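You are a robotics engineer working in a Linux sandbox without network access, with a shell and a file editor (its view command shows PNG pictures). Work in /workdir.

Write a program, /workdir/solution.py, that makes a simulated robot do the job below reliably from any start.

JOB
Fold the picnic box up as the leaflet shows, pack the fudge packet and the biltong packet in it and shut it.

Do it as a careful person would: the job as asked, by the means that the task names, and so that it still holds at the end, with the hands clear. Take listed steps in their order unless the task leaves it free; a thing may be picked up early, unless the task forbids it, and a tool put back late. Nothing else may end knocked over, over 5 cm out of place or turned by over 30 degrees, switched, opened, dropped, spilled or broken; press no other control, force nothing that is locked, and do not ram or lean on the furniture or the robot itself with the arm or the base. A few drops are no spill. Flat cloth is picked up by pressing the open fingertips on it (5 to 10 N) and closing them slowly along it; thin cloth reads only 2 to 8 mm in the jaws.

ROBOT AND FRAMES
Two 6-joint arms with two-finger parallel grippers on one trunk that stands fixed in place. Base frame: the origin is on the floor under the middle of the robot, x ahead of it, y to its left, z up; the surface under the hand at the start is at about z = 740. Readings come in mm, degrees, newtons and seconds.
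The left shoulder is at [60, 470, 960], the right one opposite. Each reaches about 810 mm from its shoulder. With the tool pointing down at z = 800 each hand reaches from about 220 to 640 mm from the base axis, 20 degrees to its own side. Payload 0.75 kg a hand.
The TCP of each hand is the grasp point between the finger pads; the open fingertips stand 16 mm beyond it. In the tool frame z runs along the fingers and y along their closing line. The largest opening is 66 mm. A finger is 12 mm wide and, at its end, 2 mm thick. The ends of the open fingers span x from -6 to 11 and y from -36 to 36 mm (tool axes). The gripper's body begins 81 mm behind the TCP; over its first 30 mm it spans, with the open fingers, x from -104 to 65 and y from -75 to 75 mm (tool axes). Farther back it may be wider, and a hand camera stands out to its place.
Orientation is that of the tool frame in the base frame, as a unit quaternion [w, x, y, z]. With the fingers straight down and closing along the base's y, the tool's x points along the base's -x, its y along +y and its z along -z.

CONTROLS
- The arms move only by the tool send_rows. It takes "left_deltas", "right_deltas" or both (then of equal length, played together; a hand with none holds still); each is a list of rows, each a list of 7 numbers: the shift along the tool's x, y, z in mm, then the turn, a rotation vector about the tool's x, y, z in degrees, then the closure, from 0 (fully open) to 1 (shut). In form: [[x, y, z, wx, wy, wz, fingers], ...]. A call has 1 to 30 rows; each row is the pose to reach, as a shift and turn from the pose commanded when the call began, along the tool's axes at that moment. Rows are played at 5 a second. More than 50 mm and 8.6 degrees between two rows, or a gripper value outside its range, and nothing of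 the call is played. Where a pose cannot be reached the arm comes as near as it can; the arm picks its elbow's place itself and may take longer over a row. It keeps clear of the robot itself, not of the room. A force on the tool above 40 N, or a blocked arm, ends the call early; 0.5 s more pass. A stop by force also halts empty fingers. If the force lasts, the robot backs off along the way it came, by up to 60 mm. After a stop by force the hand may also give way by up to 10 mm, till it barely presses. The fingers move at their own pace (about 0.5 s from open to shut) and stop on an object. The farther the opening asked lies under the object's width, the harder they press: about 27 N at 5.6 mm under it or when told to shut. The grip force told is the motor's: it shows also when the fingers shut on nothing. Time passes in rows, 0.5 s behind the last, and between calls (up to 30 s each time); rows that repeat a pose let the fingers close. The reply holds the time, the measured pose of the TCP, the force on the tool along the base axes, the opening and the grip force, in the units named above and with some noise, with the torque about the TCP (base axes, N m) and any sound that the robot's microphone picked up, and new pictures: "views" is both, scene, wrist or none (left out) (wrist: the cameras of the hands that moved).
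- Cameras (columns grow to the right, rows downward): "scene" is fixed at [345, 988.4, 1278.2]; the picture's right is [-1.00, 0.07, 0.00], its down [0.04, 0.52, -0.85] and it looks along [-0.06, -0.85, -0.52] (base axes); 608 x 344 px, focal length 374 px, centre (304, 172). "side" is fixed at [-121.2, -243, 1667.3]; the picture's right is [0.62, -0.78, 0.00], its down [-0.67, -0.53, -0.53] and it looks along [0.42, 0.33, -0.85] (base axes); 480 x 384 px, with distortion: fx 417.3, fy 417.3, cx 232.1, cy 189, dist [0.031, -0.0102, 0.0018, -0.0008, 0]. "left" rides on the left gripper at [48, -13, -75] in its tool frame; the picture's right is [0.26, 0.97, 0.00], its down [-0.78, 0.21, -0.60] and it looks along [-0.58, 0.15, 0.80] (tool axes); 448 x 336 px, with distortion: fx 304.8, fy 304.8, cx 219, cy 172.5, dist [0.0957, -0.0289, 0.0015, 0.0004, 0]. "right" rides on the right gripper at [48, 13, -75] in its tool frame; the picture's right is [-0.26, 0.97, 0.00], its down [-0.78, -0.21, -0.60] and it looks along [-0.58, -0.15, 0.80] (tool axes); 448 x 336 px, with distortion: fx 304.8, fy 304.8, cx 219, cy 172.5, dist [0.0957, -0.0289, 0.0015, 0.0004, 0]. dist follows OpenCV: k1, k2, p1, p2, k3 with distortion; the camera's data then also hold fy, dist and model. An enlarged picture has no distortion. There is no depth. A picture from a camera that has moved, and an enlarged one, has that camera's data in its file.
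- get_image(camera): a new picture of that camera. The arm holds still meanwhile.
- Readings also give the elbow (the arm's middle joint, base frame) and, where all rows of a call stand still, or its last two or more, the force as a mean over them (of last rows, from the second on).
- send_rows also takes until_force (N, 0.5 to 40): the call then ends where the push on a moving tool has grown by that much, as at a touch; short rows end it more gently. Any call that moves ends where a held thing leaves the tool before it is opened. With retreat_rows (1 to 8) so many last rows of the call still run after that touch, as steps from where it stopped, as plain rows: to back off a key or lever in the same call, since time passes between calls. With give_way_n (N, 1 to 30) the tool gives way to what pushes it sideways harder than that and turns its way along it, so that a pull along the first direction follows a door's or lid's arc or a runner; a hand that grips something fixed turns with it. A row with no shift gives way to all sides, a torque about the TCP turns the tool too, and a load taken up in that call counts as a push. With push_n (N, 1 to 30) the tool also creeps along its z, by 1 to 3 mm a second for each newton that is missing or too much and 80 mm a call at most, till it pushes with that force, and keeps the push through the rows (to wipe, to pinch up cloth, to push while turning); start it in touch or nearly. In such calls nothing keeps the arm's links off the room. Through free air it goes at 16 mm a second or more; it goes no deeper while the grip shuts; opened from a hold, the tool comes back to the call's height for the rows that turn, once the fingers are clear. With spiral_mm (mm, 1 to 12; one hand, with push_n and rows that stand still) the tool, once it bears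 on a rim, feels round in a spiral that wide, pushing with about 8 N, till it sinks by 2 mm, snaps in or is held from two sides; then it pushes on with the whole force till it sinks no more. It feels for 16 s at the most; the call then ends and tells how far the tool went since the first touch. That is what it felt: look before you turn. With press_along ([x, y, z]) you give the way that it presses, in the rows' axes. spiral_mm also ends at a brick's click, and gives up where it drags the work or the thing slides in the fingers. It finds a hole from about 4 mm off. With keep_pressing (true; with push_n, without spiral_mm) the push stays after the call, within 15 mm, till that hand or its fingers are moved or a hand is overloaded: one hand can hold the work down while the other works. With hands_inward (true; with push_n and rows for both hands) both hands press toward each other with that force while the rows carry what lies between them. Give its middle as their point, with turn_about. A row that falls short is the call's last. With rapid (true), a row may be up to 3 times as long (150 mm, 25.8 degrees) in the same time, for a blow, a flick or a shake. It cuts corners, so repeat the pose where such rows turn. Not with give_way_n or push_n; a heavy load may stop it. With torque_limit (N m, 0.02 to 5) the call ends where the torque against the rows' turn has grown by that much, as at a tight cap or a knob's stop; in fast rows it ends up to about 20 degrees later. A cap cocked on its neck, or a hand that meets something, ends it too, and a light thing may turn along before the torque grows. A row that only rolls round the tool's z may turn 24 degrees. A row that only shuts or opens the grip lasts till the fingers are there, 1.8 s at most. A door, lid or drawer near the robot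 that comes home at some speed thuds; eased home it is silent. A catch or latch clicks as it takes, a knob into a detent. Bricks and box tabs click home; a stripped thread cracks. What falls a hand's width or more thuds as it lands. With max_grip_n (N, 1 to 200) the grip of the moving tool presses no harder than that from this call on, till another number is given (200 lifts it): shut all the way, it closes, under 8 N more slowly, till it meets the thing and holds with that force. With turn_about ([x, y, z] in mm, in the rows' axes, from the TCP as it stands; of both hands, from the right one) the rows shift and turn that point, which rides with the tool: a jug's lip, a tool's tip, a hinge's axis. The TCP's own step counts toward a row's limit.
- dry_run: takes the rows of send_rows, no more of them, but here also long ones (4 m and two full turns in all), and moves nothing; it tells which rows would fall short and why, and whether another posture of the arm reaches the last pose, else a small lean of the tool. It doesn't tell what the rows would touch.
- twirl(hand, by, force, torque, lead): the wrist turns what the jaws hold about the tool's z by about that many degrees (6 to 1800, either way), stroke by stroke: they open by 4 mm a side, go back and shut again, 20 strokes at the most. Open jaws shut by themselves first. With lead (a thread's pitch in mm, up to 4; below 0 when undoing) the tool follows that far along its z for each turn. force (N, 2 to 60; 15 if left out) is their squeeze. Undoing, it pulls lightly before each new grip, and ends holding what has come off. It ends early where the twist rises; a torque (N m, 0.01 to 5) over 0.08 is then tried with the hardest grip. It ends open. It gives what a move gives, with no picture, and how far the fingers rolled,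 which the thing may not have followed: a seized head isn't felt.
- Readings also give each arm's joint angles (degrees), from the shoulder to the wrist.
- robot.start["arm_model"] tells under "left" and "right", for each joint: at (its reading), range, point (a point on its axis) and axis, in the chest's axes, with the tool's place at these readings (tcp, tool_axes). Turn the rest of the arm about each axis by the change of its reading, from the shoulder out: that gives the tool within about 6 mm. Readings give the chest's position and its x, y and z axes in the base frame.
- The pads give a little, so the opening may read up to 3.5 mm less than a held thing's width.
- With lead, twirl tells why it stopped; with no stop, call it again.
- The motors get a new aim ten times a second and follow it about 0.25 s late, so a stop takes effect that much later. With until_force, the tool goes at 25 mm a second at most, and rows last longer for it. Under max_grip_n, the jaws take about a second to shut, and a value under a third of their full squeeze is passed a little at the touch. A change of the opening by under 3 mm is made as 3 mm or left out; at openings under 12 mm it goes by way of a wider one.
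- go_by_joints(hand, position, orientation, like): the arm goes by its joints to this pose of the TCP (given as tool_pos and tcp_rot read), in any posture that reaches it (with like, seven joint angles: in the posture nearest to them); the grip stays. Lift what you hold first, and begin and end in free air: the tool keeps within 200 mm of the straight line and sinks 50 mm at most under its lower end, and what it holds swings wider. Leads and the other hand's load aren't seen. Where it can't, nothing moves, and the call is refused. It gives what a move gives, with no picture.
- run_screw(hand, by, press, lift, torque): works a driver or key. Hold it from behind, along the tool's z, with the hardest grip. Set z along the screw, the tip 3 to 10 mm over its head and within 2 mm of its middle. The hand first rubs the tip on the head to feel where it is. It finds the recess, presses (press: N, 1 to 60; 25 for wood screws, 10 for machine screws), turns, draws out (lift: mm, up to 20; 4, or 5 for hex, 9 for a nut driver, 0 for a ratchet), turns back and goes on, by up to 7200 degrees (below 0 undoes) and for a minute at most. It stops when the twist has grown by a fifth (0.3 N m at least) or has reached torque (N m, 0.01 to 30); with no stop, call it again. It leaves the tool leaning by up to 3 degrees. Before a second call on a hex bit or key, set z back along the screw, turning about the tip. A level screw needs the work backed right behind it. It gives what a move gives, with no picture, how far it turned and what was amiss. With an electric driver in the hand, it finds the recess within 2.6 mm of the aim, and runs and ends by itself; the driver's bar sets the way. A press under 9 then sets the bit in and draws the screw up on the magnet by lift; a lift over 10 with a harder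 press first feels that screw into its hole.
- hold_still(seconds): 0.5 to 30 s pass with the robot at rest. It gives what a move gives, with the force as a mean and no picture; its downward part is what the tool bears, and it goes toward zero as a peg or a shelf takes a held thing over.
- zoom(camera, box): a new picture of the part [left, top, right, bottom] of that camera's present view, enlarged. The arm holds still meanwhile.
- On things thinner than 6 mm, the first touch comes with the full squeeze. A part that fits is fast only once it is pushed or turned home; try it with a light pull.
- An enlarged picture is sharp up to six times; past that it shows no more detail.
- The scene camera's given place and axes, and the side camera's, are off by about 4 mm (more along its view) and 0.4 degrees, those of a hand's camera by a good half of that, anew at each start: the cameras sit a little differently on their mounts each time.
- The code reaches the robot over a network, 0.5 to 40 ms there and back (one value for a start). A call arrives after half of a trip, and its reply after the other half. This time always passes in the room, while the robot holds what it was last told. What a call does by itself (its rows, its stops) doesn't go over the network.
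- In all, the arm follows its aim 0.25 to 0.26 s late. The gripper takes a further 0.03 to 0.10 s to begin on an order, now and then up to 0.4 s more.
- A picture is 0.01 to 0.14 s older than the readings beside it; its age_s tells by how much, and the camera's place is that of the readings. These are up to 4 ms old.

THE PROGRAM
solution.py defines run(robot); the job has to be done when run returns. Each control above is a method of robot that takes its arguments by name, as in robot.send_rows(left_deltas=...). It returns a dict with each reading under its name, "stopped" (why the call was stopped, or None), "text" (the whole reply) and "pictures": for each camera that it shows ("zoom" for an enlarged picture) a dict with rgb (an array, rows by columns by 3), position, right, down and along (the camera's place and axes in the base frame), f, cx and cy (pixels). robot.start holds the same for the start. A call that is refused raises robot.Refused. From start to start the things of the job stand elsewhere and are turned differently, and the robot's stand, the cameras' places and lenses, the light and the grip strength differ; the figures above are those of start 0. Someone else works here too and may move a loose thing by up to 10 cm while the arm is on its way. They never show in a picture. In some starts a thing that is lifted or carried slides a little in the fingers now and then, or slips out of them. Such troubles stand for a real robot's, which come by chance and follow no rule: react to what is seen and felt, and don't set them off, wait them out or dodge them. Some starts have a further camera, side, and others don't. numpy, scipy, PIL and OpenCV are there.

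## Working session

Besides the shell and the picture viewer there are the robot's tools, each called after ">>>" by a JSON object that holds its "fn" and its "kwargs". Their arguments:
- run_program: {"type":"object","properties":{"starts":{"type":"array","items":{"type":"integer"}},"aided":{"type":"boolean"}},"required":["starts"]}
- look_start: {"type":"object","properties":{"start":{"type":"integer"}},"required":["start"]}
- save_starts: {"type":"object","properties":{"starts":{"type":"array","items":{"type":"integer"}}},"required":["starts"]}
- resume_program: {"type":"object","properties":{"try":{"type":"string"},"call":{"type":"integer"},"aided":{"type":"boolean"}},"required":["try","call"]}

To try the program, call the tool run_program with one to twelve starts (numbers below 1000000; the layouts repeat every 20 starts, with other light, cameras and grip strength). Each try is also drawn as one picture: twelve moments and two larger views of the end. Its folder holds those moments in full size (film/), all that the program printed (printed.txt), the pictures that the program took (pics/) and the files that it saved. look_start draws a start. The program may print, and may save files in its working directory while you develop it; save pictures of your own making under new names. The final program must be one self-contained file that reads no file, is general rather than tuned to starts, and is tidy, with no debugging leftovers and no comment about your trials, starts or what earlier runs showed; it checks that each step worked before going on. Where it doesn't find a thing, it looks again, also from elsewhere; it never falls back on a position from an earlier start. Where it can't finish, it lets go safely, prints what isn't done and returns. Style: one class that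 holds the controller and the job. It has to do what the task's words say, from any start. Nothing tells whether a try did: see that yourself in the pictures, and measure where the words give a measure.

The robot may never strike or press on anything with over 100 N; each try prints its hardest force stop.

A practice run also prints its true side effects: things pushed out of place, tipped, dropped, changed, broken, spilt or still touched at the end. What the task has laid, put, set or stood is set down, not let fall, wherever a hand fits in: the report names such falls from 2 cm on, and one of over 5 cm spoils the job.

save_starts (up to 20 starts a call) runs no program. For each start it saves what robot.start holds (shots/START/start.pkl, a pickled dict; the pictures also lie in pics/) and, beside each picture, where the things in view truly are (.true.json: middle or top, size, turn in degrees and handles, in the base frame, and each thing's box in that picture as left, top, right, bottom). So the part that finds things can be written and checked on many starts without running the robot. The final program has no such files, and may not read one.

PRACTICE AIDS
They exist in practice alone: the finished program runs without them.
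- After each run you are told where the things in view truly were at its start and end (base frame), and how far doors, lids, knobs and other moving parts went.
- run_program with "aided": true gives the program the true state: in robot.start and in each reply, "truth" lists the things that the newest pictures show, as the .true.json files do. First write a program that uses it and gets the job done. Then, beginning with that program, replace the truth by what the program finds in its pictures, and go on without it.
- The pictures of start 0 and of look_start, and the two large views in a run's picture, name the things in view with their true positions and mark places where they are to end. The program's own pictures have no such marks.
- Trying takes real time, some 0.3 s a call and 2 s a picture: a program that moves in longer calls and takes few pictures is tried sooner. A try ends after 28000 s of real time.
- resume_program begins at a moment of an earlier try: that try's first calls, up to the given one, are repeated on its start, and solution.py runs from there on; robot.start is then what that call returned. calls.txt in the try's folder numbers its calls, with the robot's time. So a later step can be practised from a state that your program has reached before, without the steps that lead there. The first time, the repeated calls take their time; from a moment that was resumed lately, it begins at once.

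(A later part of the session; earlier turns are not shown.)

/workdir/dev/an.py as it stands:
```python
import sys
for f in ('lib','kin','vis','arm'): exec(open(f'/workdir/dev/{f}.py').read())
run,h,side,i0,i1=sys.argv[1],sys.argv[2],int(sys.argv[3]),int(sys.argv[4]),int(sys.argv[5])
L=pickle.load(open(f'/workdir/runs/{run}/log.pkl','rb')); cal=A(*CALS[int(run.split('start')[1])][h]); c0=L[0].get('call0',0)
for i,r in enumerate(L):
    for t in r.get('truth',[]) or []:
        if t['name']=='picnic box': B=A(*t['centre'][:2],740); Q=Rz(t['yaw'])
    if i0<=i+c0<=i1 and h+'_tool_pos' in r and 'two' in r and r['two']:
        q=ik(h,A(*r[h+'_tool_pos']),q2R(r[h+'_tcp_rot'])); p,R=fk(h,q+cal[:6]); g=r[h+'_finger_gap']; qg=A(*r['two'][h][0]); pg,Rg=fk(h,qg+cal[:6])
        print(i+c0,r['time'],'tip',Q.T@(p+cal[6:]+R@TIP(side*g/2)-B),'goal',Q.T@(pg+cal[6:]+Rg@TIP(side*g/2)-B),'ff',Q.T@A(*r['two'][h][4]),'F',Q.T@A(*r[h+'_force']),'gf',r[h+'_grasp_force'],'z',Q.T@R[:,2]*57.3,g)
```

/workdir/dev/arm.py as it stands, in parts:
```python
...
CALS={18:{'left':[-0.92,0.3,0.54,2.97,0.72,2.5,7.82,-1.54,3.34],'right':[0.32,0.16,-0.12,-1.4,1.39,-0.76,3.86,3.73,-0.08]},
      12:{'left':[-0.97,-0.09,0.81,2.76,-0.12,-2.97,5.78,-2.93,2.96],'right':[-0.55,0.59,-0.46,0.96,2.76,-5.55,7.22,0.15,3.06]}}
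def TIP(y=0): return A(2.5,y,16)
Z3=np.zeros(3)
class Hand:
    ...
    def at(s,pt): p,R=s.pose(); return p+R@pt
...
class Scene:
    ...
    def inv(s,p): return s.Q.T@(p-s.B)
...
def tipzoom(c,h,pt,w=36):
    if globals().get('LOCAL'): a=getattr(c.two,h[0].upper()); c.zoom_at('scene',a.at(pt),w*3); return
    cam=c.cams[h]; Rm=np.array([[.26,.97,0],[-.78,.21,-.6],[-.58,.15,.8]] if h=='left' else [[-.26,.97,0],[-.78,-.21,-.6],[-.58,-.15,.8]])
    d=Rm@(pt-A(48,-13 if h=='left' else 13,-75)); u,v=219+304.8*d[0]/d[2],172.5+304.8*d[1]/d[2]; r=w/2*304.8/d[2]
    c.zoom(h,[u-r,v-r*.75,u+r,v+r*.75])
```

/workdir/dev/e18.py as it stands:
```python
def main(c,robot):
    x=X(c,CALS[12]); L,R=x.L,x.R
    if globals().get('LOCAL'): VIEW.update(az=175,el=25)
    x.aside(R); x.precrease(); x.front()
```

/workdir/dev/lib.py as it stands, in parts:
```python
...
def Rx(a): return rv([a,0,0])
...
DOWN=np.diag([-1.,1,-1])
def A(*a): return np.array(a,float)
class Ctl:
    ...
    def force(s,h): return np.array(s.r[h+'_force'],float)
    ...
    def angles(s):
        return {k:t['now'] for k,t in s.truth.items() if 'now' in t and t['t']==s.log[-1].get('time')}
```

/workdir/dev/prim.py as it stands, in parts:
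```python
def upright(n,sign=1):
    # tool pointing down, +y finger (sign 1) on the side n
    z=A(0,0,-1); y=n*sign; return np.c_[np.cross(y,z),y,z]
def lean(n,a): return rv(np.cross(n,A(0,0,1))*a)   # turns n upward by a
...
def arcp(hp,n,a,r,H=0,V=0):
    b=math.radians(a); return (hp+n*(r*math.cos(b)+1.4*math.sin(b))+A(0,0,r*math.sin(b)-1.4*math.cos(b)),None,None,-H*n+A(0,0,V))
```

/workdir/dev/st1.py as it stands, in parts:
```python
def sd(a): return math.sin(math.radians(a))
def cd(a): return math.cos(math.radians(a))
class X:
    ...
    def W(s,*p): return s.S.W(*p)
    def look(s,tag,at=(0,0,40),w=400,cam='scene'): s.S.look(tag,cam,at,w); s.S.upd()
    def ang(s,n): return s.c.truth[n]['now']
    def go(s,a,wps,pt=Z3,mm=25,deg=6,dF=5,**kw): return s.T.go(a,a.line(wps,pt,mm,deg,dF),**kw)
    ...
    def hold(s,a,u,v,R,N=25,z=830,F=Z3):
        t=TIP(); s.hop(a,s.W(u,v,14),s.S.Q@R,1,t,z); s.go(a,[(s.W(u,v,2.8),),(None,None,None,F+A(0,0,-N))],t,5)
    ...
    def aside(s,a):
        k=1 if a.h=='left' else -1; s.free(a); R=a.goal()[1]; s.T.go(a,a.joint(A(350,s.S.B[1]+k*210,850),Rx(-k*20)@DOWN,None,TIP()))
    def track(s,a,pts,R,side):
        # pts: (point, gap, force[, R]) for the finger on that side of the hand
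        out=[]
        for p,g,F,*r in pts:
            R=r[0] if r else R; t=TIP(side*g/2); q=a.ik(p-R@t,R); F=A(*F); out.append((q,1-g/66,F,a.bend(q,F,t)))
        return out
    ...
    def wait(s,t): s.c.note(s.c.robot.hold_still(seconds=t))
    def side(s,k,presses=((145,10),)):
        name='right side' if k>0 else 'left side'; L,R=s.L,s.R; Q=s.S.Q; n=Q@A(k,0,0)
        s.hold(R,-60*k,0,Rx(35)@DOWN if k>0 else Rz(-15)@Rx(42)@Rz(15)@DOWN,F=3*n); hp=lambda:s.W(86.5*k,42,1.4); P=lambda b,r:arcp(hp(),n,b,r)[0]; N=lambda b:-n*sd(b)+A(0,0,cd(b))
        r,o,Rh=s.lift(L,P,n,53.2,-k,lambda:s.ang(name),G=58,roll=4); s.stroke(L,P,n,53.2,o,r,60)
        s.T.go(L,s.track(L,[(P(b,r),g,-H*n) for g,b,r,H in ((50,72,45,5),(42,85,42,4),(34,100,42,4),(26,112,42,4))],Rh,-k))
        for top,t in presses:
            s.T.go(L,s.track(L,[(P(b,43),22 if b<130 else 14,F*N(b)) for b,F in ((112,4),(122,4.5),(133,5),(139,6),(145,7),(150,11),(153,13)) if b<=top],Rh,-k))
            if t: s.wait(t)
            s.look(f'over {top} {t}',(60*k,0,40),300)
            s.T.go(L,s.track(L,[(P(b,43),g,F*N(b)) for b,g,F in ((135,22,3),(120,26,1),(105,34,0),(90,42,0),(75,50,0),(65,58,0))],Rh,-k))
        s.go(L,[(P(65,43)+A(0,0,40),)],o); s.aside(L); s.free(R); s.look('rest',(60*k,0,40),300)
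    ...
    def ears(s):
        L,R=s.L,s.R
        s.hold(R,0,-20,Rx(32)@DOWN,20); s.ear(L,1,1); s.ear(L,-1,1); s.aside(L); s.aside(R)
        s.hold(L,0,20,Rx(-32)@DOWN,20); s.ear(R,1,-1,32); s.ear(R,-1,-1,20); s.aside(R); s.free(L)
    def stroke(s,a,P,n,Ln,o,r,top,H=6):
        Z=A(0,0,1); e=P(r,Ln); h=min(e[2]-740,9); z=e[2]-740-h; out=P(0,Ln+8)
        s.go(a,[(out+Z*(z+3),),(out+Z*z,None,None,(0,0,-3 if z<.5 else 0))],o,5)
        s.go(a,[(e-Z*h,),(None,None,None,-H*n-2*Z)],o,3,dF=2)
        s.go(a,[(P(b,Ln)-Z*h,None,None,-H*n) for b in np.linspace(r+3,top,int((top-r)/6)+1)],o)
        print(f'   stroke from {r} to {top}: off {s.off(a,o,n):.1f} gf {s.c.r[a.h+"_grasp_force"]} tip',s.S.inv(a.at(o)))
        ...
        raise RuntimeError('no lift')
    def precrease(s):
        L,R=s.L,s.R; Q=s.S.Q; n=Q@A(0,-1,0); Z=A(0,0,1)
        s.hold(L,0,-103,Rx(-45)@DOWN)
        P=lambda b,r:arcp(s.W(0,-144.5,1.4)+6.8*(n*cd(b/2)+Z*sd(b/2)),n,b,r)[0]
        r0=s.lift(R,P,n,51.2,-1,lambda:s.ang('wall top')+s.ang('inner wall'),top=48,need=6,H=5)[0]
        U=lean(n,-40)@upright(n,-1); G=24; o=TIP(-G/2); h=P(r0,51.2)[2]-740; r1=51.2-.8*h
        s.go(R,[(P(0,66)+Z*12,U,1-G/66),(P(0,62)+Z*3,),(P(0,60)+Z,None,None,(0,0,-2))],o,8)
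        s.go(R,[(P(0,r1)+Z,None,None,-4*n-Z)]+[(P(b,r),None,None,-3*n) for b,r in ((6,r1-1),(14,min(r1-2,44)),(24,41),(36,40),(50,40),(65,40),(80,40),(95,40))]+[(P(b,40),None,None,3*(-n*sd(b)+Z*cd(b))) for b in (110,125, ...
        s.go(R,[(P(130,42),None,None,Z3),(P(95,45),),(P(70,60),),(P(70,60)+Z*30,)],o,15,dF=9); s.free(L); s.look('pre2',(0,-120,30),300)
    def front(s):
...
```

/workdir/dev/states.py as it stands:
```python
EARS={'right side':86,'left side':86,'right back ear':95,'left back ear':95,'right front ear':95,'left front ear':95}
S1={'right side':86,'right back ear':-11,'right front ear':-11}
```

View /workdir/dev/m.png

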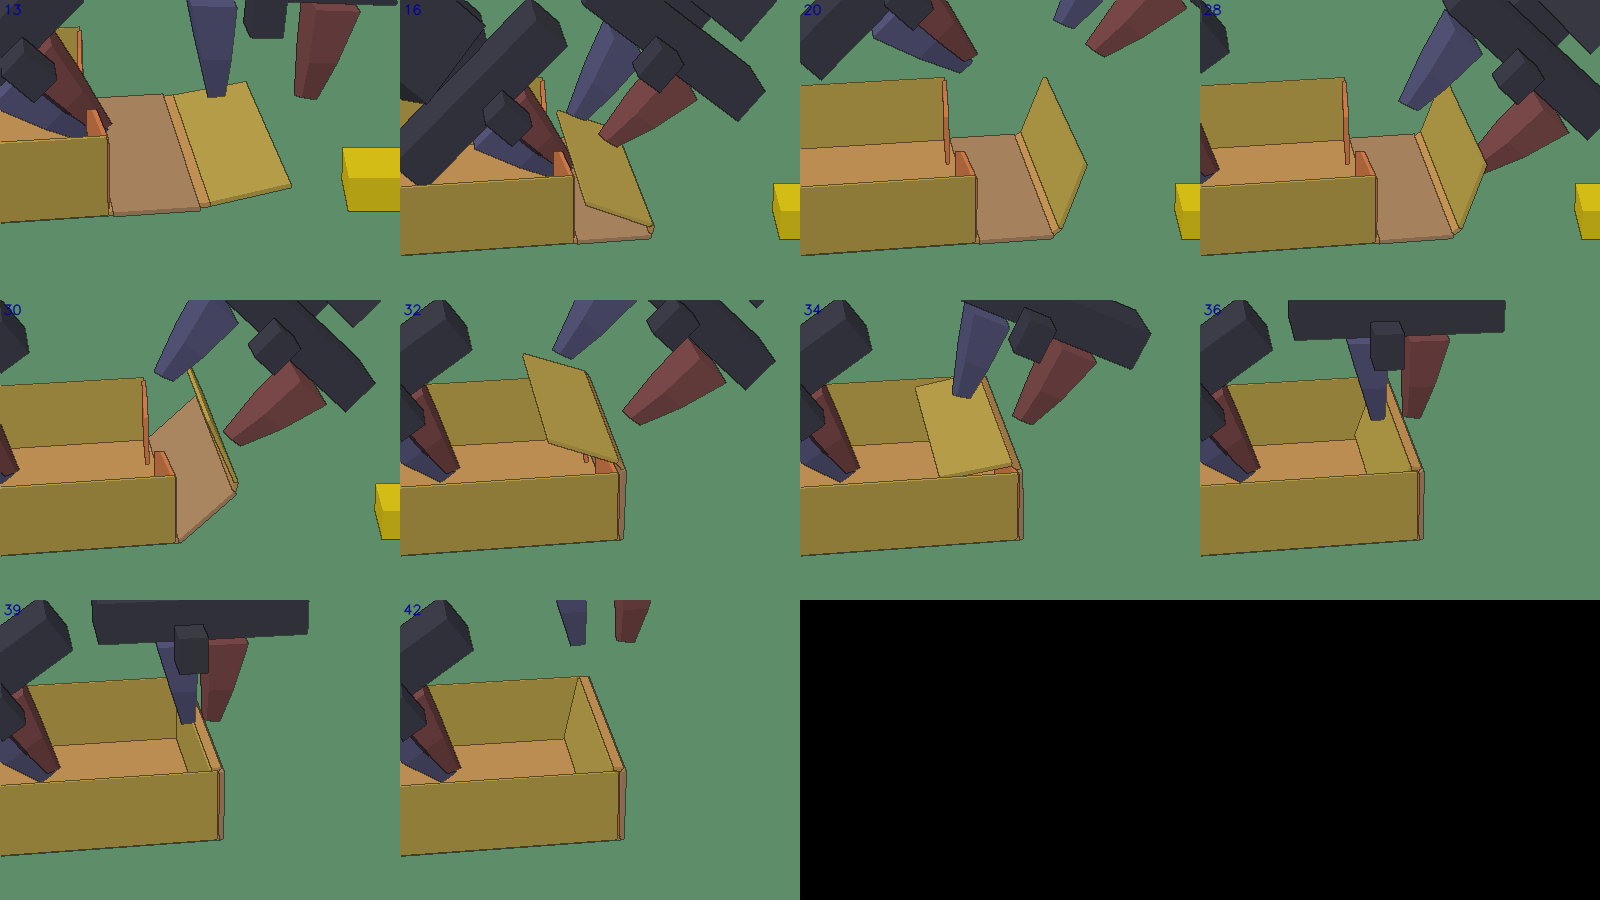

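```bash
cd /workdir; python3 - <<'E'
s=open('dev/st1.py').read()
s=s.replace("lambda:s.ang(name),G=58,roll=4)","lambda:s.ang(name),G=58 if k>0 else 66,roll=4 if k>0 else 2)")
s=s.replace("""+[(P(b,40),None,None,3*(-n*sd(b)+Z*cd(b))) for b in (110,125,140,150,160)],o,8,dF=2); s.look('pre',(0,-120,30),300)""",
""",o,8,dF=2)
        s.T.go(R,s.track(R,[(P(b,38),g,3*(-n*sd(b)+Z*cd(b))) for b,g in ((105,18),(115,12),(125,6),(135,0),(143,0),(150,0))],U,-1)); o=TIP(); s.wait(3); s.look('pre',(0,-120,30),300)""")
open('dev/st1.py','w').write(s)
E
cat > dev/e21.py <<'E'
def main(c,robot):
    x=X(c,CALS[12]); L,R=x.L,x.R
    if globals().get('LOCAL'): x.aside(L); x.aside(R)
    x.side(-1); x.ears(); x.precrease(); x.front()
E
dev/loc "12,box=(375,100,4),ang=S1" dev/prim.py dev/st1.py dev/e21.py; sed -n 36,44p runs/030_start12/calls.txt; head -5 runs/031_start12/calls.txt
```

```text
   stroke from 0.2 to 40: off -2.6 gf 2.7 tip [-125.5   42.4   37.1]
[16] lift t=25.2 rs:86 ls:14 rbe:-11 rfe:-11 [375.0, 100.2, 741.3] 4.0 0
   stroke from 14.5 to 60: off -8.7 gf 1.4 tip [-105.6   41.2   41.1]
[23] over 145 10 t=43.1 rs:86 ls:143 rbe:-11 lbe:-13 rfe:-11 lfe:-13 [376.0, 100.7, 741.3] 3.9 0
[31] rest t=53.6 rs:86 ls:85 rbe:-11 rfe:-11 [375.8, 100.9, 741.4] 3.8 0
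[41] flat t=74.2 rs:90 ls:85 rbe:175 rfe:-11 [375.9, 100.9, 741.3] 3.8 0
   gap 5.2 24.7
[44] right back ear t=76.6 rs:86 ls:85 rbe:95 rfe:-11 [376.0, 100.9, 741.3] 3.8 0
[51] flat t=91.1 rs:86 ls:90 rbe:95 lbe:175 rfe:-11 [376.0, 100.6, 741.3] 3.9 0
   gap 5.2 24.7
[54] left back ear t=93.5 rs:86 ls:85 rbe:95 lbe:95 rfe:-11 [375.9, 100.5, 741.3] 3.9 0
[70] flat t=123.7 rs:90 ls:85 rbe:95 lbe:95 rfe:175 [376.0, 101.2, 741.3] 4.0 0
   gap 5.1 24.4
[73] right front ear t=126.1 rs:86 ls:85 rbe:95 lbe:95 rfe:95 [376.0, 101.3, 741.3] 4.1 0
[80] flat t=140.8 rs:86 ls:90 rbe:95 lbe:95 rfe:95 lfe:175 [376.0, 102.0, 741.3] 4.2 0
   gap 5.1 24.5
[83] left front ear t=143.2 rs:86 ls:85 rbe:95 lbe:95 rfe:95 lfe:95 [376.0, 102.2, 741.3] 4.2 0
   stroke from 0.3 to 48: off -16.8 gf 0 tip [  -7.8 -169.2   45.9]
[98] lift t=164.2 rs:86 ls:85 rbe:95 lbe:95 rfe:95 lfe:95 wt:4 iw:5 [376.8, 108.6, 741.3] 4.8 0
[103] pre t=174.9 rs:86 ls:85 rbe:95 lbe:95 rfe:95 lfe:95 wt:72 iw:78 [376.4, 109.8, 741.3] 5.0 0
[107] pre2 t=179.2 rs:86 ls:85 rbe:95 lbe:95 rfe:95 lfe:95 wt:34 iw:39 [376.3, 109.8, 741.4] 5.0 0
[115] ready t=188.7 rs:86 ls:85 rbe:95 lbe:95 rfe:95 lfe:95 wt:34 iw:39 [376.4, 109.9, 741.3] 5.0 0
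[117] 35 t=191.8 rs:86 ls:85 rbe:95 lbe:95 rfe:95 lfe:95 fw:42 wt:34 iw:40 [376.5, 110.2, 741.3] 5.0 0
[119] 86 t=194.3 rs:86 ls:85 rbe:95 lbe:95 rfe:95 lfe:95 fw:88 wt:34 iw:40 [376.5, 110.3, 741.3] 5.1 0
[121] down t=195.8 rs:86 ls:85 rbe:95 lbe:95 rfe:95 lfe:95 fw:90 wt:50 iw:52 [376.6, 110.7, 741.3] 5.1 0
    right +y [ -0.3 -54.3  53.5] -y [ -0.3 -92.7  35. ] F [-11.6 -16.5   8. ] T [ 223.6 -216.7  -97. ] gap 42.6 gf 0.3 dq [-0.2  0.3  0.1 -0.2  0.4 -0.1]
[123] down t=197.3 rs:88 ls:88 rbe:95 lbe:95 rfe:91 lfe:91 fw:90 wt:78 iw:83 [376.8, 111.0, 741.3] 5.2 0
    right +y [  0.1 -76.2  34.4] -y [  0.1 -93.   34.2] F [-26.2 -37.4   7.1] T [ 701.6 -534.6    5. ] gap 16.8 gf 6.1 dq [-0.1  0.4  0.1 -0.1  0.4 -0. ]

[126] pinch t=199.7 rs:89 ls:89 rbe:95 lbe:95 rfe:90 lfe:90 fw:90 wt:90 iw:91 [376.9, 111.3, 741.3] 5.2 0
    right +y [  0.4 -83.9  31.1] -y [  0.4 -92.7  31.1] F [ 3.  -0.5  9.7] T [-106.1   80.9    8. ] gap 8.8 gf 27.0 dq [-0.   0.8  0.3  0.2 -0.6  0.1]
[129] front t=201.9 rs:89 ls:89 rbe:95 lbe:95 rfe:90 lfe:90 fw:89 wt:84 iw:84 [376.9, 111.3, 741.3] 5.2 0
27.3s real, 202s sim, peak 34 {}
near {'left finger-1|right finger1': (12, 102), 'left rail|right rail': (11, 127)}
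36 58.4 s send_rows
37 62.3 s send_rows
38 63.4 s send_rows
39 64.7 s send_rows
40 64.8 s zoom
41 66.2 s send_rows
42 67.5 s send_rows
43 69.9 s send_rows
44 73.9 s send_rows
1 2.0 s send_rows
2 3.3 s send_rows
3 6.0 s send_rows
4 7.3 s send_rows
5 8.1 s send_rows
```

```bash
cd /workdir; dev/rs 030_start12 40 dev/arm.py dev/prim.py dev/st1.py dev/e21.py
```

```text
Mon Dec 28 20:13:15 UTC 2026
```

>>> {"fn": "resume_program", "kwargs": {"try": "030_start12", "call": 40, "aided": true}}

```text
start 12: the program ran to its end; ended at 270 s after 117 calls; force stops 0; side effects: picnic front is still touched; picture: runs/032_start12/film.png
truly, at the start (base frame, mm): picnic box middle [375.0, 124.0, 741.0], turned 8.0 degrees; fudge packet middle [304.0, -193.0, 751.0], turned -94.0 degrees; picnic box inside top [375.0, 126.0, 743.0], turned 8.0 degrees; biltong packet middle [424.0, -258.0, 751.0], turned 177.0 degrees; picnic box left side middle [263.0, 109.0, 741.0], turned to 0.0 degrees (shut 90.0, open 0.0); picnic box front wall middle [391.0, 7.0, 741.0], turned to -0.0 degrees (shut 90.0, open 0.0); picnic box left front ear middle [279.0, -7.0, 741.0], turned to -0.0 degrees (shut 90.0, open 0.0); picnic box wall top middle [395.0, -22.0, 741.0], turned to -0.0 degrees (shut 90.0, open 0.0); picnic box inner wall middle [399.0, -52.0, 741.0], turned to -0.0 degrees (shut 90.0, open 0.0); picnic box right side middle [487.0, 140.0, 741.0], turned to 0.0 degrees (shut 90.0, open 0.0); picnic box back wall middle [359.0, 242.0, 741.0], turned to -0.0 degrees (shut 90.0, open 0.0); picnic box right front ear middle [503.0, 23.0, 741.0], turned to -0.0 degrees (shut 90.0, open 0.0); picnic box left back ear middle [247.0, 225.0, 741.0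], turned to 0.0 degrees (shut 90.0, open 0.0); picnic box right back ear middle [471.0, 256.0, 741.0], turned to 0.0 degrees (shut 90.0, open 0.0); picnic box lid middle [344.0, 354.0, 741.0], turned to 0.0 degrees (shut 90.0, open 0.0); soap mould leaflet middle [676.0, -126.0, 873.0], turned 90.0 degrees
truly, at the end (base frame, mm): picnic box middle [373.0, 96.0, 742.0], turned 5.0 degrees; fudge packet middle [304.0, -193.0, 751.0], turned -94.0 degrees; picnic box inside top [373.0, 97.0, 743.0], turned 5.0 degrees; biltong packet middle [424.0, -258.0, 751.0], turned 177.0 degrees; picnic box inner wall middle [387.0, -81.0, 742.0], turned to -0.5 degrees (shut 90.0, open 0.0); picnic box front wall middle [383.0, -22.0, 741.0], turned to 0.0 degrees (shut 90.0, open 0.0); picnic box wall top middle [385.0, -52.0, 742.0], turned to 0.4 degrees (shut 90.0, open 0.0); picnic box left front ear middle [317.0, 7.0, 773.0], turned to 98.3 degrees (shut 90.0, open 0.0); picnic box right front ear middle [443.0, 17.0, 773.0], turned to 97.9 degrees (shut 90.0, open 0.0); picnic box left side middle [282.0, 89.0, 768.0], turned to 79.5 degrees (shut 90.0, open 0.0); picnic box right side middle [465.0, 103.0, 768.0], turned to 78.4 degrees (shut 90.0, open 0.0); picnic box left back ear middle [304.0, 172.0, 773.0], turned to 102.3 degrees (shut 90.0, open 0.0); picnic box right back ear middle [430.0, 184.0, 773.0], turned to 98.2 degrees (shut 90.0, open 0.0); picnic box back wall middle [364.0, 214.0, 742.0], turned to -0.1 degrees (shut 90.0, open 0.0); soap mould leaflet middle [676.0, -126.0, 873.0], turned 90.0 degrees; picnic box lid middle [355.0, 326.0, 742.0], turned to 0.1 degrees (shut 90.0, open 0.0)
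truly, parts that move: picnic box left side turns from 90 (shut) to 0 (open) degrees: 0 at the start, 0 to 146.9 on the way, 79.5 at the end; picnic box front wall turns from 90 (shut) to 0 (open) degrees: -0 at the start, -0 to 0.1 on the way, 0 at the end; picnic box left front ear turns from 90 (shut) to 0 (open) degrees: -0 at the start, -27.9 to 172 on the way, 98.3 at the end; picnic box wall top turns from 90 (shut) to 0 (open) degrees: -0 at the start, -0 to 0.7 on the way, 0.4 at the end; picnic box inner wall turns from 90 (shut) to 0 (open) degrees: -0 at the start, -0.5 to 0.2 on the way, -0.5 at the end; picnic box right side turns from 90 (shut) to 0 (open) degrees: 0 at the start, 0 to 88.9 on the way, 78.4 at the end; picnic box back wall turns from 90 (shut) to 0 (open) degrees: -0 at the start, -0.1 to 0.1 on the way, -0.1 at the end; picnic box right front ear turns from 90 (shut) to 0 (open) degrees: -0 at the start, -10.9 to 172 on the way, 97.9 at the end
```

```bash
cd /workdir; dev/show 4 0.6
```

```text
   stroke from 0.0 to 40: off 1.3 gf 0.0 tip [-129.5   42.3   36.1]
[50] lift t=81.9 ls:15 rs:86 rfe:-11 rbe:-11 [373.0, 99.0, 741.0] 4.0 0
   stroke from 15.4 to 60: off -6.9 gf 0.1 tip [-107.4   43.8   39.9]
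[57] over 145 10 t=100.5 ls:147 lfe:-28 rs:86 rfe:-11 lbe:-28 rbe:-11 [372.0, 98.0, 741.0] 4.0 0
[65] rest t=111.0 ls:87 rs:86 rfe:-11 lbe:-13 rbe:-11 [373.0, 98.0, 742.0] 4.0 0
[75] flat t=133.2 ls:87 lfe:-13 rs:89 rfe:-11 lbe:-13 rbe:172 [373.0, 98.0, 741.0] 4.0 0
   gap 7.0 27.0
[78] right back ear t=135.9 ls:87 lfe:-13 rs:79 rfe:-11 lbe:-13 rbe:99 [373.0, 98.0, 741.0] 4.0 0
[85] flat t=156.8 ls:87 lfe:-13 rs:79 rfe:-11 lbe:172 rbe:98 [372.0, 97.0, 741.0] 4.0 0
   gap 7.5 12.6
[88] left back ear t=159.7 ls:80 lfe:-13 rs:79 rfe:-11 lbe:103 rbe:98 [372.0, 97.0, 741.0] 4.0 0
[104] flat t=191.5 ls:80 lfe:-13 rs:85 rfe:172 lbe:102 rbe:98 [373.0, 96.0, 741.0] 4.0 0
   gap 8.4 15.9
[107] right front ear t=194.6 ls:80 lfe:-13 rs:78 rfe:98 lbe:102 rbe:98 [373.0, 96.0, 741.0] 4.0 0
[114] flat t=210.5 ls:91 lfe:172 rs:78 rfe:98 lbe:102 rbe:98 [373.0, 96.0, 741.0] 4.0 0
   gap 7.5 14.6
[117] left front ear t=213.4 ls:80 lfe:99 rs:78 rfe:98 lbe:102 rbe:98 [373.0, 96.0, 741.0] 4.0 0
   stroke from 0.1 to 48: off -16.4 gf 0.0 tip [  -9.8 -169.6   40.7]
[132] lift t=235.0 ls:80 lfe:98 rs:78 rfe:98 lbe:102 rbe:98 [373.0, 96.0, 742.0] 5.0 0
   stroke from 0.30000000000000004 to 48: off -14.7 gf 0.0 tip [  -8.4 -171.2   42.3]
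[137] lift t=242.0 ls:80 lfe:98 rs:78 rfe:98 lbe:102 rbe:98 [373.0, 96.0, 742.0] 5.0 0
   stroke from 0.1 to 48: off -14.7 gf 0.0 tip [  -8.5 -171.2   40.3]
[142] lift t=248.9 ls:80 lfe:98 rs:78 rfe:98 lbe:102 rbe:98 [373.0, 96.0, 742.0] 5.0 0
   stroke from 0.1 to 48: off -16.5 gf 0.1 tip [ -10.  -169.5   41.4]
[147] lift t=255.8 ls:80 lfe:98 wt:1 rs:78 rfe:98 lbe:102 rbe:98 [373.0, 96.0, 742.0] 5.0 0
   stroke from 0.19999999999999996 to 48: off -15.7 gf 0.1 tip [ -10.3 -170.2   41.1]
[152] lift t=262.8 ls:80 lfe:98 rs:78 rfe:98 lbe:102 rbe:98 [373.0, 96.0, 742.0] 5.0 0
   stroke from 0.0 to 48: off -16.2 gf 0.0 tip [  -7.8 -169.7   42.9]
[157] lift t=269.9 ls:80 lfe:98 rs:78 rfe:98 lbe:102 rbe:98 [373.0, 96.0, 742.0] 5.0 0
Traceback (most recent call last):
  File "solution.py", line 480, in run
    try: main(c,robot)
         ~~~~^^^^^^^^^
  File "solution.py", line 475, in main
    x.side(-1); x.ears(); x.precrease(); x.front()
                          ~~~~~~~~~~~^^
  File "solution.py", line 412, in precrease
    r0=s.lift(R,P,n,51.2,-1,lambda:s.ang('wall top')+s.ang('inner wall'),top=48,need=6,H=5)[0]
       ~~~~~~^^^^^^^^^^^^^^^^^^^^^^^^^^^^^^^^^^^^^^^^^^^^^^^^^^^^^^^^^^^^^^^^^^^^^^^^^^^^^^
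  File "solution.py", line 407, in lift
    raise RuntimeError('no lift')
RuntimeError: no lift
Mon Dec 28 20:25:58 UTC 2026
```

View /workdir/dev/m.png

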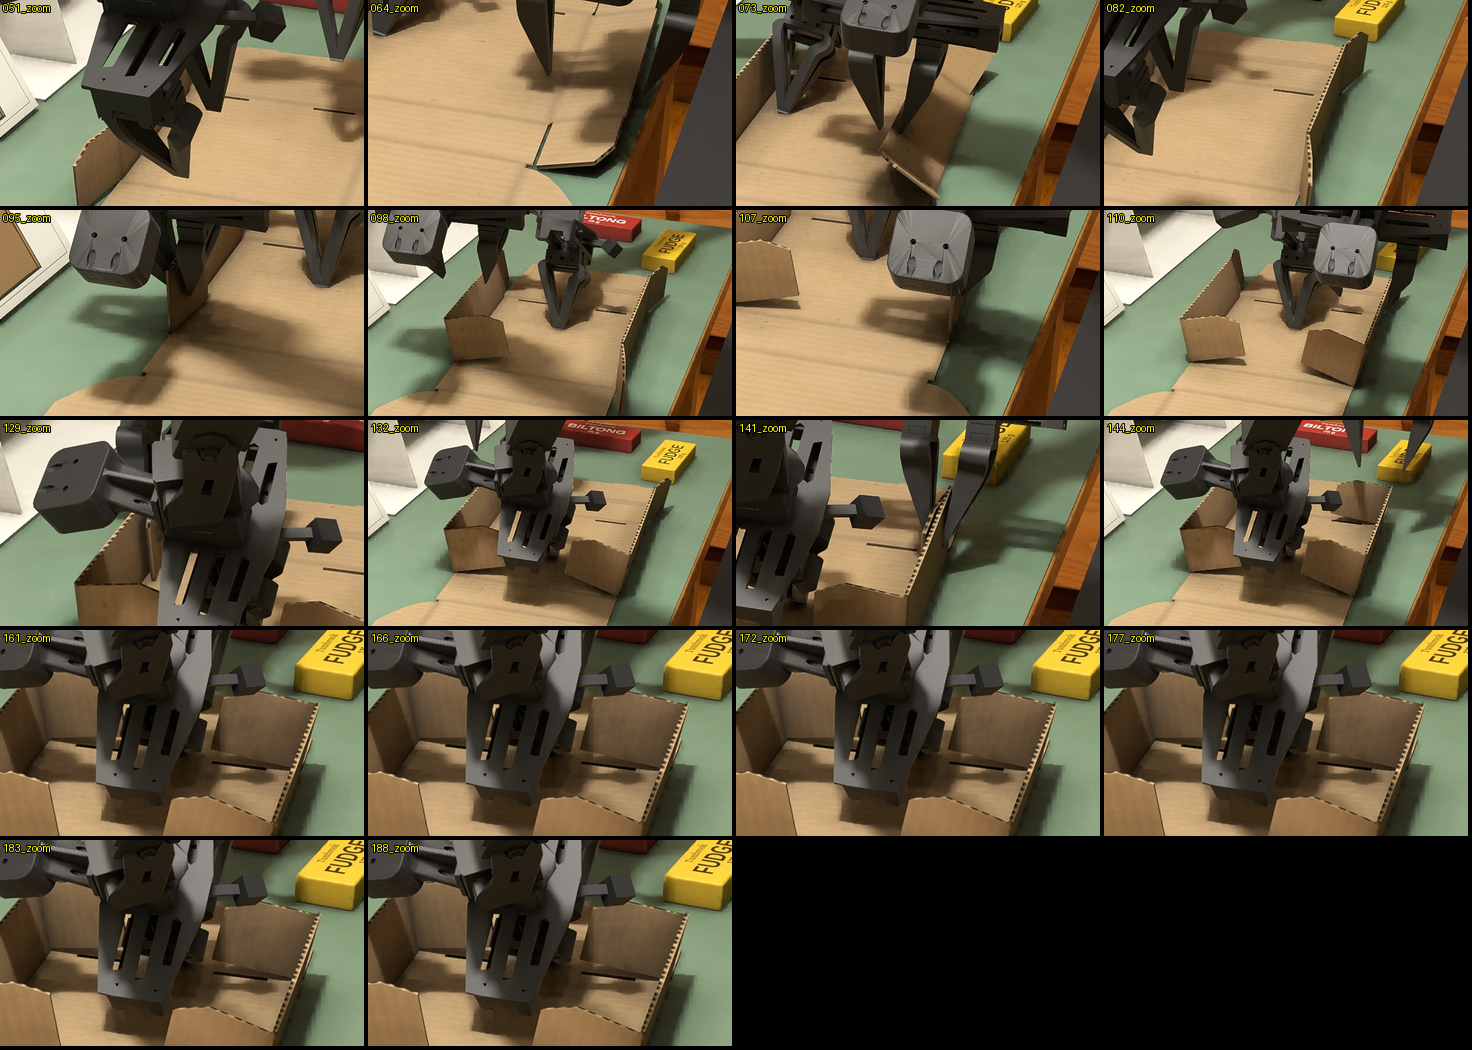

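```bash
cd /workdir; python3 dev/an.py 032_start12 right -1 124 138; python3 dev/an.py 032_start12 left 1 42 52
```

```text
124 223.1 tip [ -36.5 -227.8  104.6] goal [ -39.1 -229.6  102.1] ff [0. 0. 0.] F [ 3.   2.7 -1.6] gf 0.0 z [  1.8  19.8 -53.7] 46.4
125 225.2 tip [ -40.4 -226.3  104.8] goal [ -43.  -227.9  102.1] ff [0. 0. 0.] F [ 2.3  3.4 -1.2] gf 0.0 z [  2.1  19.8 -53.7] 46.4
126 226.3 tip [  -3.3 -210.    90.4] goal [  -2.9 -209.8   90. ] ff [0. 0. 0.] F [-2.6 -2.9  1. ] gf 0.1 z [ -0.2   5.1 -57.1] 50.6
127 228.0 tip [  -1.5 -209.1    9.1] goal [  -2.9 -209.8    9. ] ff [0. 0. 0.] F [-0.2  0.   1.8] gf 0.1 z [  0.2   5.1 -57.1] 50.6
128 229.1 tip [  -2.3 -208.6   -0.2] goal [  -2.9 -209.8   -0. ] ff [ 0.  0. -3.] F [ 0.3 -0.5  6.8] gf 0.1 z [  0.1   5.1 -57.1] 50.6
129 230.8 tip [  -2.7 -201.     1. ] goal [  -2.8 -202.3   -0.1] ff [ 0.1  5.  -2. ] F [-0.8 -8.5 -1.3] gf 3.5 z [  0.1   5.  -57.1] 51.7
130 233.0 tip [ -12.2 -169.8   40.7] goal [  -2.6 -186.3   41.2] ff [0.1 5.  0. ] F [-0.5 -0.1 -1.8] gf 0.0 z [  0.1   6.1 -57. ] 50.6
131 235.0 tip [  -3.  -210.5   11.3] goal [  -3.  -212.8   10. ] ff [0. 0. 0.] F [ 3.4  4.  -3.8] gf 0.0 z [  0.    5.  -57.1] 50.6
133 236.2 tip [  -2.7 -210.5   -0.2] goal [  -1.7 -210.8   -0. ] ff [ 0.  0. -3.] F [-2.9 -1.3  6.6] gf 0.0 z [ -0.2   5.  -57.1] 50.6
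134 237.9 tip [  -1.9 -201.7    1.5] goal [  -1.6 -203.4   -0.1] ff [ 0.1  5.  -2. ] F [-2.3 -9.3 -0.9] gf 3.8 z [  0.1   5.1 -57.1] 51.9
135 240.0 tip [  -9.4 -171.5   42.2] goal [  -1.4 -186.3   41. ] ff [0.1 5.  0. ] F [-1.3 -0.9 -2.3] gf 0.0 z [  0.3   6.2 -57. ] 50.6
136 242.0 tip [   0.4 -210.5   12.3] goal [  -1.8 -212.8   10. ] ff [0. 0. 0.] F [ 2.7  2.3 -0.4] gf 0.1 z [  0.2   5.3 -57.1] 50.6
138 243.1 tip [   0.1 -210.7   -0.2] goal [  -1.7 -210.8   -0. ] ff [ 0.  0. -3.] F [-1.8 -2.9  5.5] gf 0.6 z [ -0.1   5.1 -57.1] 50.6
42 67.4 tip [ -9.2 238.5 100.4] goal [ -8.4 238.5 100.1] ff [0. 0. 0.] F [ 3.  -0.4 -1.4] gf 0.0 z [ -1.3 -20.  -53.7] 58.1
43 69.8 tip [ -7.3 239.6 100.4] goal [ -6.3 239.3 100.1] ff [0. 0. 0.] F [ 2.5 -1.7 -0.4] gf 0.0 z [ -1.3 -20.  -53.7] 58.1
44 73.6 tip [-145.    46.9   88.9] goal [-145.5   43.2   90. ] ff [0. 0. 0.] F [-1.7  3.3  1.6] gf 0.1 z [  2.6   0.4 -57.2] 66.0
45 75.3 tip [-143.3   42.9    9.2] goal [-145.5   43.2    9. ] ff [0. 0. 0.] F [-0.  -0.4  0.1] gf 0.1 z [  3.   -0.2 -57.2] 66.0
46 76.4 tip [-143.4   44.     2.3] goal [-145.5   43.2    0. ] ff [ 0.  0. -3.] F [-0.6  2.5  9.9] gf 0.1 z [  2.9   0.  -57.2] 66.0
47 78.4 tip [-138.5   43.6    2.3] goal [-137.5   43.2   -0. ] ff [ 6. -0. -2.] F [-12.3   2.8   4. ] gf 0.1 z [  2.4   0.1 -57.2] 66.0
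48 80.4 tip [-127.3   43.5   36.1] goal [-126.    43.1   34.5] ff [ 6. -0.  0.] F [-10.2   0.8  -1.8] gf 0.0 z [  2.3  -0.2 -57.3] 66.0
49 81.9 tip [-144.1   41.5   13.5] goal [-147.5   43.2   10. ] ff [0. 0. 0.] F [ 1.2 -1.   0.7] gf 0.1 z [  2.8  -0.3 -57.2] 66.0
51 82.9 tip [-145.7   42.8    6.4] goal [-147.7   42.1    5.2] ff [0. 0. 0.] F [-1.3  3.   1.3] gf 0.0 z [  2.6   0.2 -57.2] 66.0
52 85.0 tip [-136.4   45.     5.6] goal [-138.1   43.1    5.2] ff [ 6. -0. -2.] F [-11.9   4.6   5. ] gf 0.3 z [  2.5   0.3 -57.2] 66.0
```

```bash
cd /workdir; sed -n 125,129p runs/032_start12/calls.txt; cat > dev/e22.py <<'E'
def main(c,robot):
    x=s=X(c,CALS[12]); L,R=x.L,x.R; Q=s.S.Q; n=Q@A(0,-1,0); Z=A(0,0,1); G=50
    P=lambda b,r:arcp(s.W(0,-144.5,1.4)+6.8*(n*cd(b/2)+Z*sd(b/2)),n,b,r)[0]; Ln=51.2; o=TIP(-G/2)
    for roll,V,H,dz in ((5,7,6,0),(2,7,6,0),(0,7,6,0),(-4,7,6,0),(2,2,6,0),(0,2,6,0),(-4,2,6,0),(10,7,6,0),(20,7,6,0),(10,2,6,0),(2,7,3,0),(2,7,10,0)):
        U=lean(n,-roll)@upright(n,-1); e=P(0,Ln); e[2]=740+dz; out=e+n*7
        s.go(R,[(out+Z*9,U,1-G/66,Z3),(out+Z*3,),(out,None,None,(0,0,-3))],o,5); z0=s.S.inv(R.at(o))
        s.go(R,[(e,None,None,-V*Z-H*n*.5),(None,None,None,-H*n-V*Z)],o,3,dF=2); z1=s.S.inv(R.at(o)); F=Q.T@c.force('right'); gf=c.r['right_grasp_force']
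        s.go(R,[(e,None,None,-H*n),(e+Z*10-n,)],o,2.5,dF=3); z2=s.S.inv(R.at(o)); gf2=c.r['right_grasp_force']
        tipzoom(c,'right',o,70)
        print(len(c.log)-1+c.call0,'roll',roll,'V',V,'H',H,z0,z1,F,gf,z2,gf2,{k:v for k,v in c.angles().items() if 'inner' in k or 'top' in k or 'front wall' in k},flush=True)
        s.go(R,[(None,None,None,Z3),(out+n*3+Z*12,)],o,6,dF=3)
E
dev/rs 032_start12 127 dev/arm.py dev/prim.py dev/st1.py dev/e22.py
```

```text
125 225.2 s send_rows
126 226.3 s send_rows
127 228.0 s send_rows
128 229.1 s send_rows
129 230.8 s send_rows
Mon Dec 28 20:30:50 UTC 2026
```

>>> {"fn": "resume_program", "kwargs": {"try": "032_start12", "call": 127, "aided": true}}

```text
start 12: the program ran to its end; ended at 304 s after 60 calls; force stops 0; side effects: picnic front is still touched; picture: runs/033_start12/film.png
truly, at the start (base frame, mm): picnic box middle [375.0, 124.0, 741.0], turned 8.0 degrees; fudge packet middle [304.0, -193.0, 751.0], turned -94.0 degrees; picnic box inside top [375.0, 126.0, 743.0], turned 8.0 degrees; biltong packet middle [424.0, -258.0, 751.0], turned 177.0 degrees; picnic box left side middle [263.0, 109.0, 741.0], turned to 0.0 degrees (shut 90.0, open 0.0); picnic box front wall middle [391.0, 7.0, 741.0], turned to -0.0 degrees (shut 90.0, open 0.0); picnic box left front ear middle [279.0, -7.0, 741.0], turned to -0.0 degrees (shut 90.0, open 0.0); picnic box wall top middle [395.0, -22.0, 741.0], turned to -0.0 degrees (shut 90.0, open 0.0); picnic box inner wall middle [399.0, -52.0, 741.0], turned to -0.0 degrees (shut 90.0, open 0.0); picnic box right side middle [487.0, 140.0, 741.0], turned to 0.0 degrees (shut 90.0, open 0.0); picnic box back wall middle [359.0, 242.0, 741.0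], turned to -0.0 degrees (shut 90.0, open 0.0); picnic box right front ear middle [503.0, 23.0, 741.0], turned to -0.0 degrees (shut 90.0, open 0.0); picnic box left back ear middle [247.0, 225.0, 741.0], turned to 0.0 degrees (shut 90.0, open 0.0); picnic box right back ear middle [471.0, 256.0, 741.0], turned to 0.0 degrees (shut 90.0, open 0.0); picnic box lid middle [344.0, 354.0, 741.0], turned to 0.0 degrees (shut 90.0, open 0.0); soap mould leaflet middle [676.0, -126.0, 873.0], turned 90.0 degrees
truly, at the end (base frame, mm): picnic box middle [373.0, 97.0, 742.0], turned 5.0 degrees; fudge packet middle [304.0, -193.0, 751.0], turned -94.0 degrees; picnic box inside top [373.0, 98.0, 743.0], turned 5.0 degrees; biltong packet middle [424.0, -258.0, 751.0], turned 177.0 degrees; picnic box inner wall middle [387.0, -80.0, 743.0], turned to 1.1 degrees (shut 90.0, open 0.0); picnic box front wall middle [383.0, -21.0, 741.0], turned to 0.0 degrees (shut 90.0, open 0.0); picnic box wall top middle [385.0, -51.0, 742.0], turned to 1.0 degrees (shut 90.0, open 0.0); picnic box left front ear middle [317.0, 8.0, 773.0], turned to 98.3 degrees (shut 90.0, open 0.0); picnic box right front ear middle [443.0, 18.0, 773.0], turned to 97.8 degrees (shut 90.0, open 0.0); picnic box left side middle [282.0, 89.0, 768.0], turned to 79.5 degrees (shut 90.0, open 0.0); picnic box right side middle [465.0, 104.0, 768.0], turned to 78.4 degrees (shut 90.0, open 0.0); picnic box left back ear middle [304.0, 173.0, 773.0], turned to 102.3 degrees (shut 90.0, open 0.0); picnic box right back ear middle [430.0, 185.0, 773.0], turned to 98.2 degrees (shut 90.0, open 0.0); picnic box back wall middle [364.0, 214.0, 742.0], turned to -0.1 degrees (shut 90.0, open 0.0); soap mould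 leaflet middle [676.0, -126.0, 873.0], turned 90.0 degrees; picnic box lid middle [355.0, 327.0, 742.0], turned to 0.1 degrees (shut 90.0, open 0.0)
truly, parts that move: picnic box left side turns from 90 (shut) to 0 (open) degrees: 0 at the start, 0 to 146.9 on the way, 79.5 at the end; picnic box front wall turns from 90 (shut) to 0 (open) degrees: -0 at the start, -0 to 0.1 on the way, 0 at the end; picnic box left front ear turns from 90 (shut) to 0 (open) degrees: -0 at the start, -27.9 to 172 on the way, 98.3 at the end; picnic box wall top turns from 90 (shut) to 0 (open) degrees: -0 at the start, -0 to 5.4 on the way, 1 at the end; picnic box inner wall turns from 90 (shut) to 0 (open) degrees: -0 at the start, -0.1 to 4.8 on the way, 1.1 at the end; picnic box right side turns from 90 (shut) to 0 (open) degrees: 0 at the start, 0 to 88.9 on the way, 78.4 at the end; picnic box back wall turns from 90 (shut) to 0 (open) degrees: -0 at the start, -0.1 to 0.1 on the way, -0.1 at the end; picnic box right front ear turns from 90 (shut) to 0 (open) degrees: -0 at the start, -10.9 to 172 on the way, 97.8 at the end
```

```bash
cd /workdir; dev/show 4 0.7
```

```text
131 roll 5 V 7 H 6 [   0.6 -207.    -0.3] [  -0.1 -199.8   -0.1] [ -1.5 -10.2   4.6] 3.9 [  -0.1 -199.7    5.9] 3.6 {'front wall': 0.0, 'wall top': 3.2, 'inner wall': 2.7}
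136 roll 2 V 7 H 6 [   0.6 -207.8    0.7] [   1.1 -199.8    0.4] [ -4.3 -11.1   4.9] 2.8 [   1.  -199.8    7.1] 2.4 {'front wall': 0.0, 'wall top': 3.7, 'inner wall': 3.3}
141 roll 0 V 7 H 6 [   0.6 -208.7    2.4] [   2.2 -200.9    2.3] [ -4.5 -12.5   9.9] 0.1 [  -3.8 -191.1    6.5] 0.0 {'front wall': 0.0, 'wall top': 0.1, 'inner wall': -0.1}
146 roll -4 V 7 H 6 [   0.4 -207.2    5.6] [   5.3 -200.4    5.6] [ -2.9 -14.   10.6] 0.0 [   2.7 -195.2    8.2] 0.0 {'front wall': 0.0, 'wall top': 0.1, 'inner wall': 0.1}
151 roll 2 V 2 H 6 [   1.6 -209.5    0.3] [   0.8 -199.5    0.4] [-2.3 -9.1  3. ] 3.7 [   1.  -199.1    7.7] 3.0 {'front wall': 0.0, 'wall top': 3.9, 'inner wall': 3.4}
156 roll 0 V 2 H 6 [   1.9 -206.4    1.9] [   2.4 -199.3    2.4] [ -2.1 -10.8   2.1] 2.8 [  -4.5 -190.4    7.7] 0.1 {'front wall': 0.0, 'wall top': 0.1, 'inner wall': -0.1}
161 roll -4 V 2 H 6 [   1.2 -207.1    5.7] [   1.  -191.6    4.9] [-1.9 -9.3  1.9] 0.0 [  -0.8 -192.4    6.1] 0.0 {'front wall': 0.0, 'wall top': 0.1, 'inner wall': 0.0}
166 roll 10 V 7 H 6 [   1.2 -209.6   -0. ] [   0.2 -199.1    0.4] [-3.3 -8.4  3.8] 3.7 [   0.2 -199.1    7.5] 3.1 {'front wall': 0.0, 'wall top': 3.8, 'inner wall': 3.4}
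171 roll 20 V 7 H 6 [   1.8 -209.8    0.2] [  -0.4 -198.8    0.7] [ -2.  -10.7   6.6] 2.8 [  -0.2 -198.3    9.2] 3.2 {'front wall': 0.0, 'wall top': 5.4, 'inner wall': 4.8}
176 roll 10 V 2 H 6 [   0.7 -208.1    0.2] [  -1.1 -198.9    0.6] [-1.2 -7.7  1.1] 3.7 [  -0.9 -198.6    8.4] 2.7 {'front wall': 0.0, 'wall top': 5.0, 'inner wall': 4.4}
181 roll 2 V 7 H 3 [   2.1 -208.3    0.4] [   1.8 -207.     1.1] [ -6.4 -12.2  13.4] 0.0 [  -3.5 -190.5   11.2] 0.0 {'front wall': 0.0, 'wall top': 0.1, 'inner wall': -0.1}
186 roll 2 V 7 H 10 [   2.1 -207.8    0.4] [   3.  -198.1    0.2] [ -0.6 -13.    1.4] 5.2 [   3.  -197.9    7.2] 5.0 {'front wall': 0.0, 'wall top': 3.7, 'inner wall': 3.3}
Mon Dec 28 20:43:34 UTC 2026
```

```bash
cd /workdir; python3 - <<'E'
s=open('dev/st1.py').read()
s=s.replace("s.go(a,[(e-Z*h,),(None,None,None,-H*n-2*Z)],o,3,dF=2)","V=7 if z<.5 else 1; s.go(a,[(e-Z*h,None,None,-H*n*.5-V*Z),(None,None,None,-H*n-V*Z),(None,None,None,-H*n)],o,3,dF=3)")
s=s.replace("top=48,need=6,H=5)[0]","top=48,need=6,H=5.5,roll=15)[0]")
s=s.replace("""        s.hold(L,0,-103,Rx(-45)@DOWN)
""","""        if not held: s.hold(L,0,-103,Rx(-45)@DOWN)
""").replace("def precrease(s):","def precrease(s,held=False):")
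open('dev/st1.py','w').write(s)
E
echo "E79=dict(EARS,**{'right side':78,'left side':79})" >> dev/states.py
dev/loc "12,box=(372,96,3),ang=E79" dev/prim.py dev/st1.py dev/e18.py
cat > dev/e23.py <<'E'
def main(c,robot):
    x=X(c,CALS[12]); x.precrease(True); x.front()
E
dev/rs 032_start12 127 dev/arm.py dev/prim.py dev/st1.py dev/e23.py
```

```text
   stroke from 0.3 to 48: off -16.3 gf 0 tip [  -8.  -169.7   46.1]
[13] lift t=20.5 rs:78 ls:79 rbe:95 lbe:95 rfe:95 lfe:95 wt:5 iw:5 [373.2, 102.6, 741.3] 3.5 0
[18] pre t=31.0 rs:78 ls:79 rbe:95 lbe:95 rfe:95 lfe:95 wt:72 iw:78 [372.8, 104.0, 741.3] 3.6 0
[22] pre2 t=35.3 rs:78 ls:79 rbe:95 lbe:95 rfe:95 lfe:95 wt:33 iw:39 [372.8, 104.0, 741.4] 3.6 0
[30] ready t=44.8 rs:78 ls:79 rbe:95 lbe:95 rfe:95 lfe:95 wt:33 iw:39 [372.9, 104.1, 741.3] 3.7 0
[32] 35 t=47.9 rs:78 ls:79 rbe:95 lbe:95 rfe:95 lfe:95 fw:42 wt:34 iw:40 [372.9, 104.4, 741.3] 3.7 0
[34] 86 t=50.4 rs:78 ls:79 rbe:95 lbe:95 rfe:95 lfe:95 fw:88 wt:34 iw:40 [373.0, 104.6, 741.3] 3.7 0
[36] down t=51.9 rs:81 ls:81 rbe:95 lbe:95 rfe:102 lfe:102 fw:92 wt:39 iw:54 [373.1, 104.9, 741.3] 3.7 0
    right +y [ -0.9 -52.9  57.5] -y [ -0.9 -91.4  38.9] F [-12.6 -18.5  11.4] T [ 232.1 -207.5  -94. ] gap 42.8 gf 1.7 dq [-0.3  0.6  0.2 -0.3  0.1 -0.1]
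[38] down t=53.4 rs:87 ls:87 rbe:95 lbe:95 rfe:92 lfe:92 fw:90 wt:64 iw:91 [373.3, 105.3, 741.3] 3.8 0
    right +y [ -0.3 -75.5  38. ] -y [ -0.3 -92.8  37.7] F [-20.8 -32.   10.2] T [ 570.3 -407.6    5. ] gap 17.3 gf 8.5 dq [-0.2  0.7  0.2 -0.1  0.1 -0.1]

[41] pinch t=55.8 rs:89 ls:89 rbe:95 lbe:95 rfe:90 lfe:90 fw:90 wt:89 iw:91 [373.5, 105.6, 741.3] 3.8 0
    right +y [ -0.  -83.8  34. ] -y [ -0.  -92.8  34. ] F [ -4.5 -10.2  13.6] T [ 42.  -45.9   6. ] gap 9.0 gf 27.0 dq [-0.1  1.1  0.2  0.2 -0.8  0.1]
[44] front t=58.0 rs:89 ls:89 rbe:95 lbe:95 rfe:90 lfe:90 fw:89 wt:84 iw:84 [373.5, 105.6, 741.3] 3.8 0
8.2s real, 58s sim, peak 33 {}
near {'left rail|right rail': (11, 42)}
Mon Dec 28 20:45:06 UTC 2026
```

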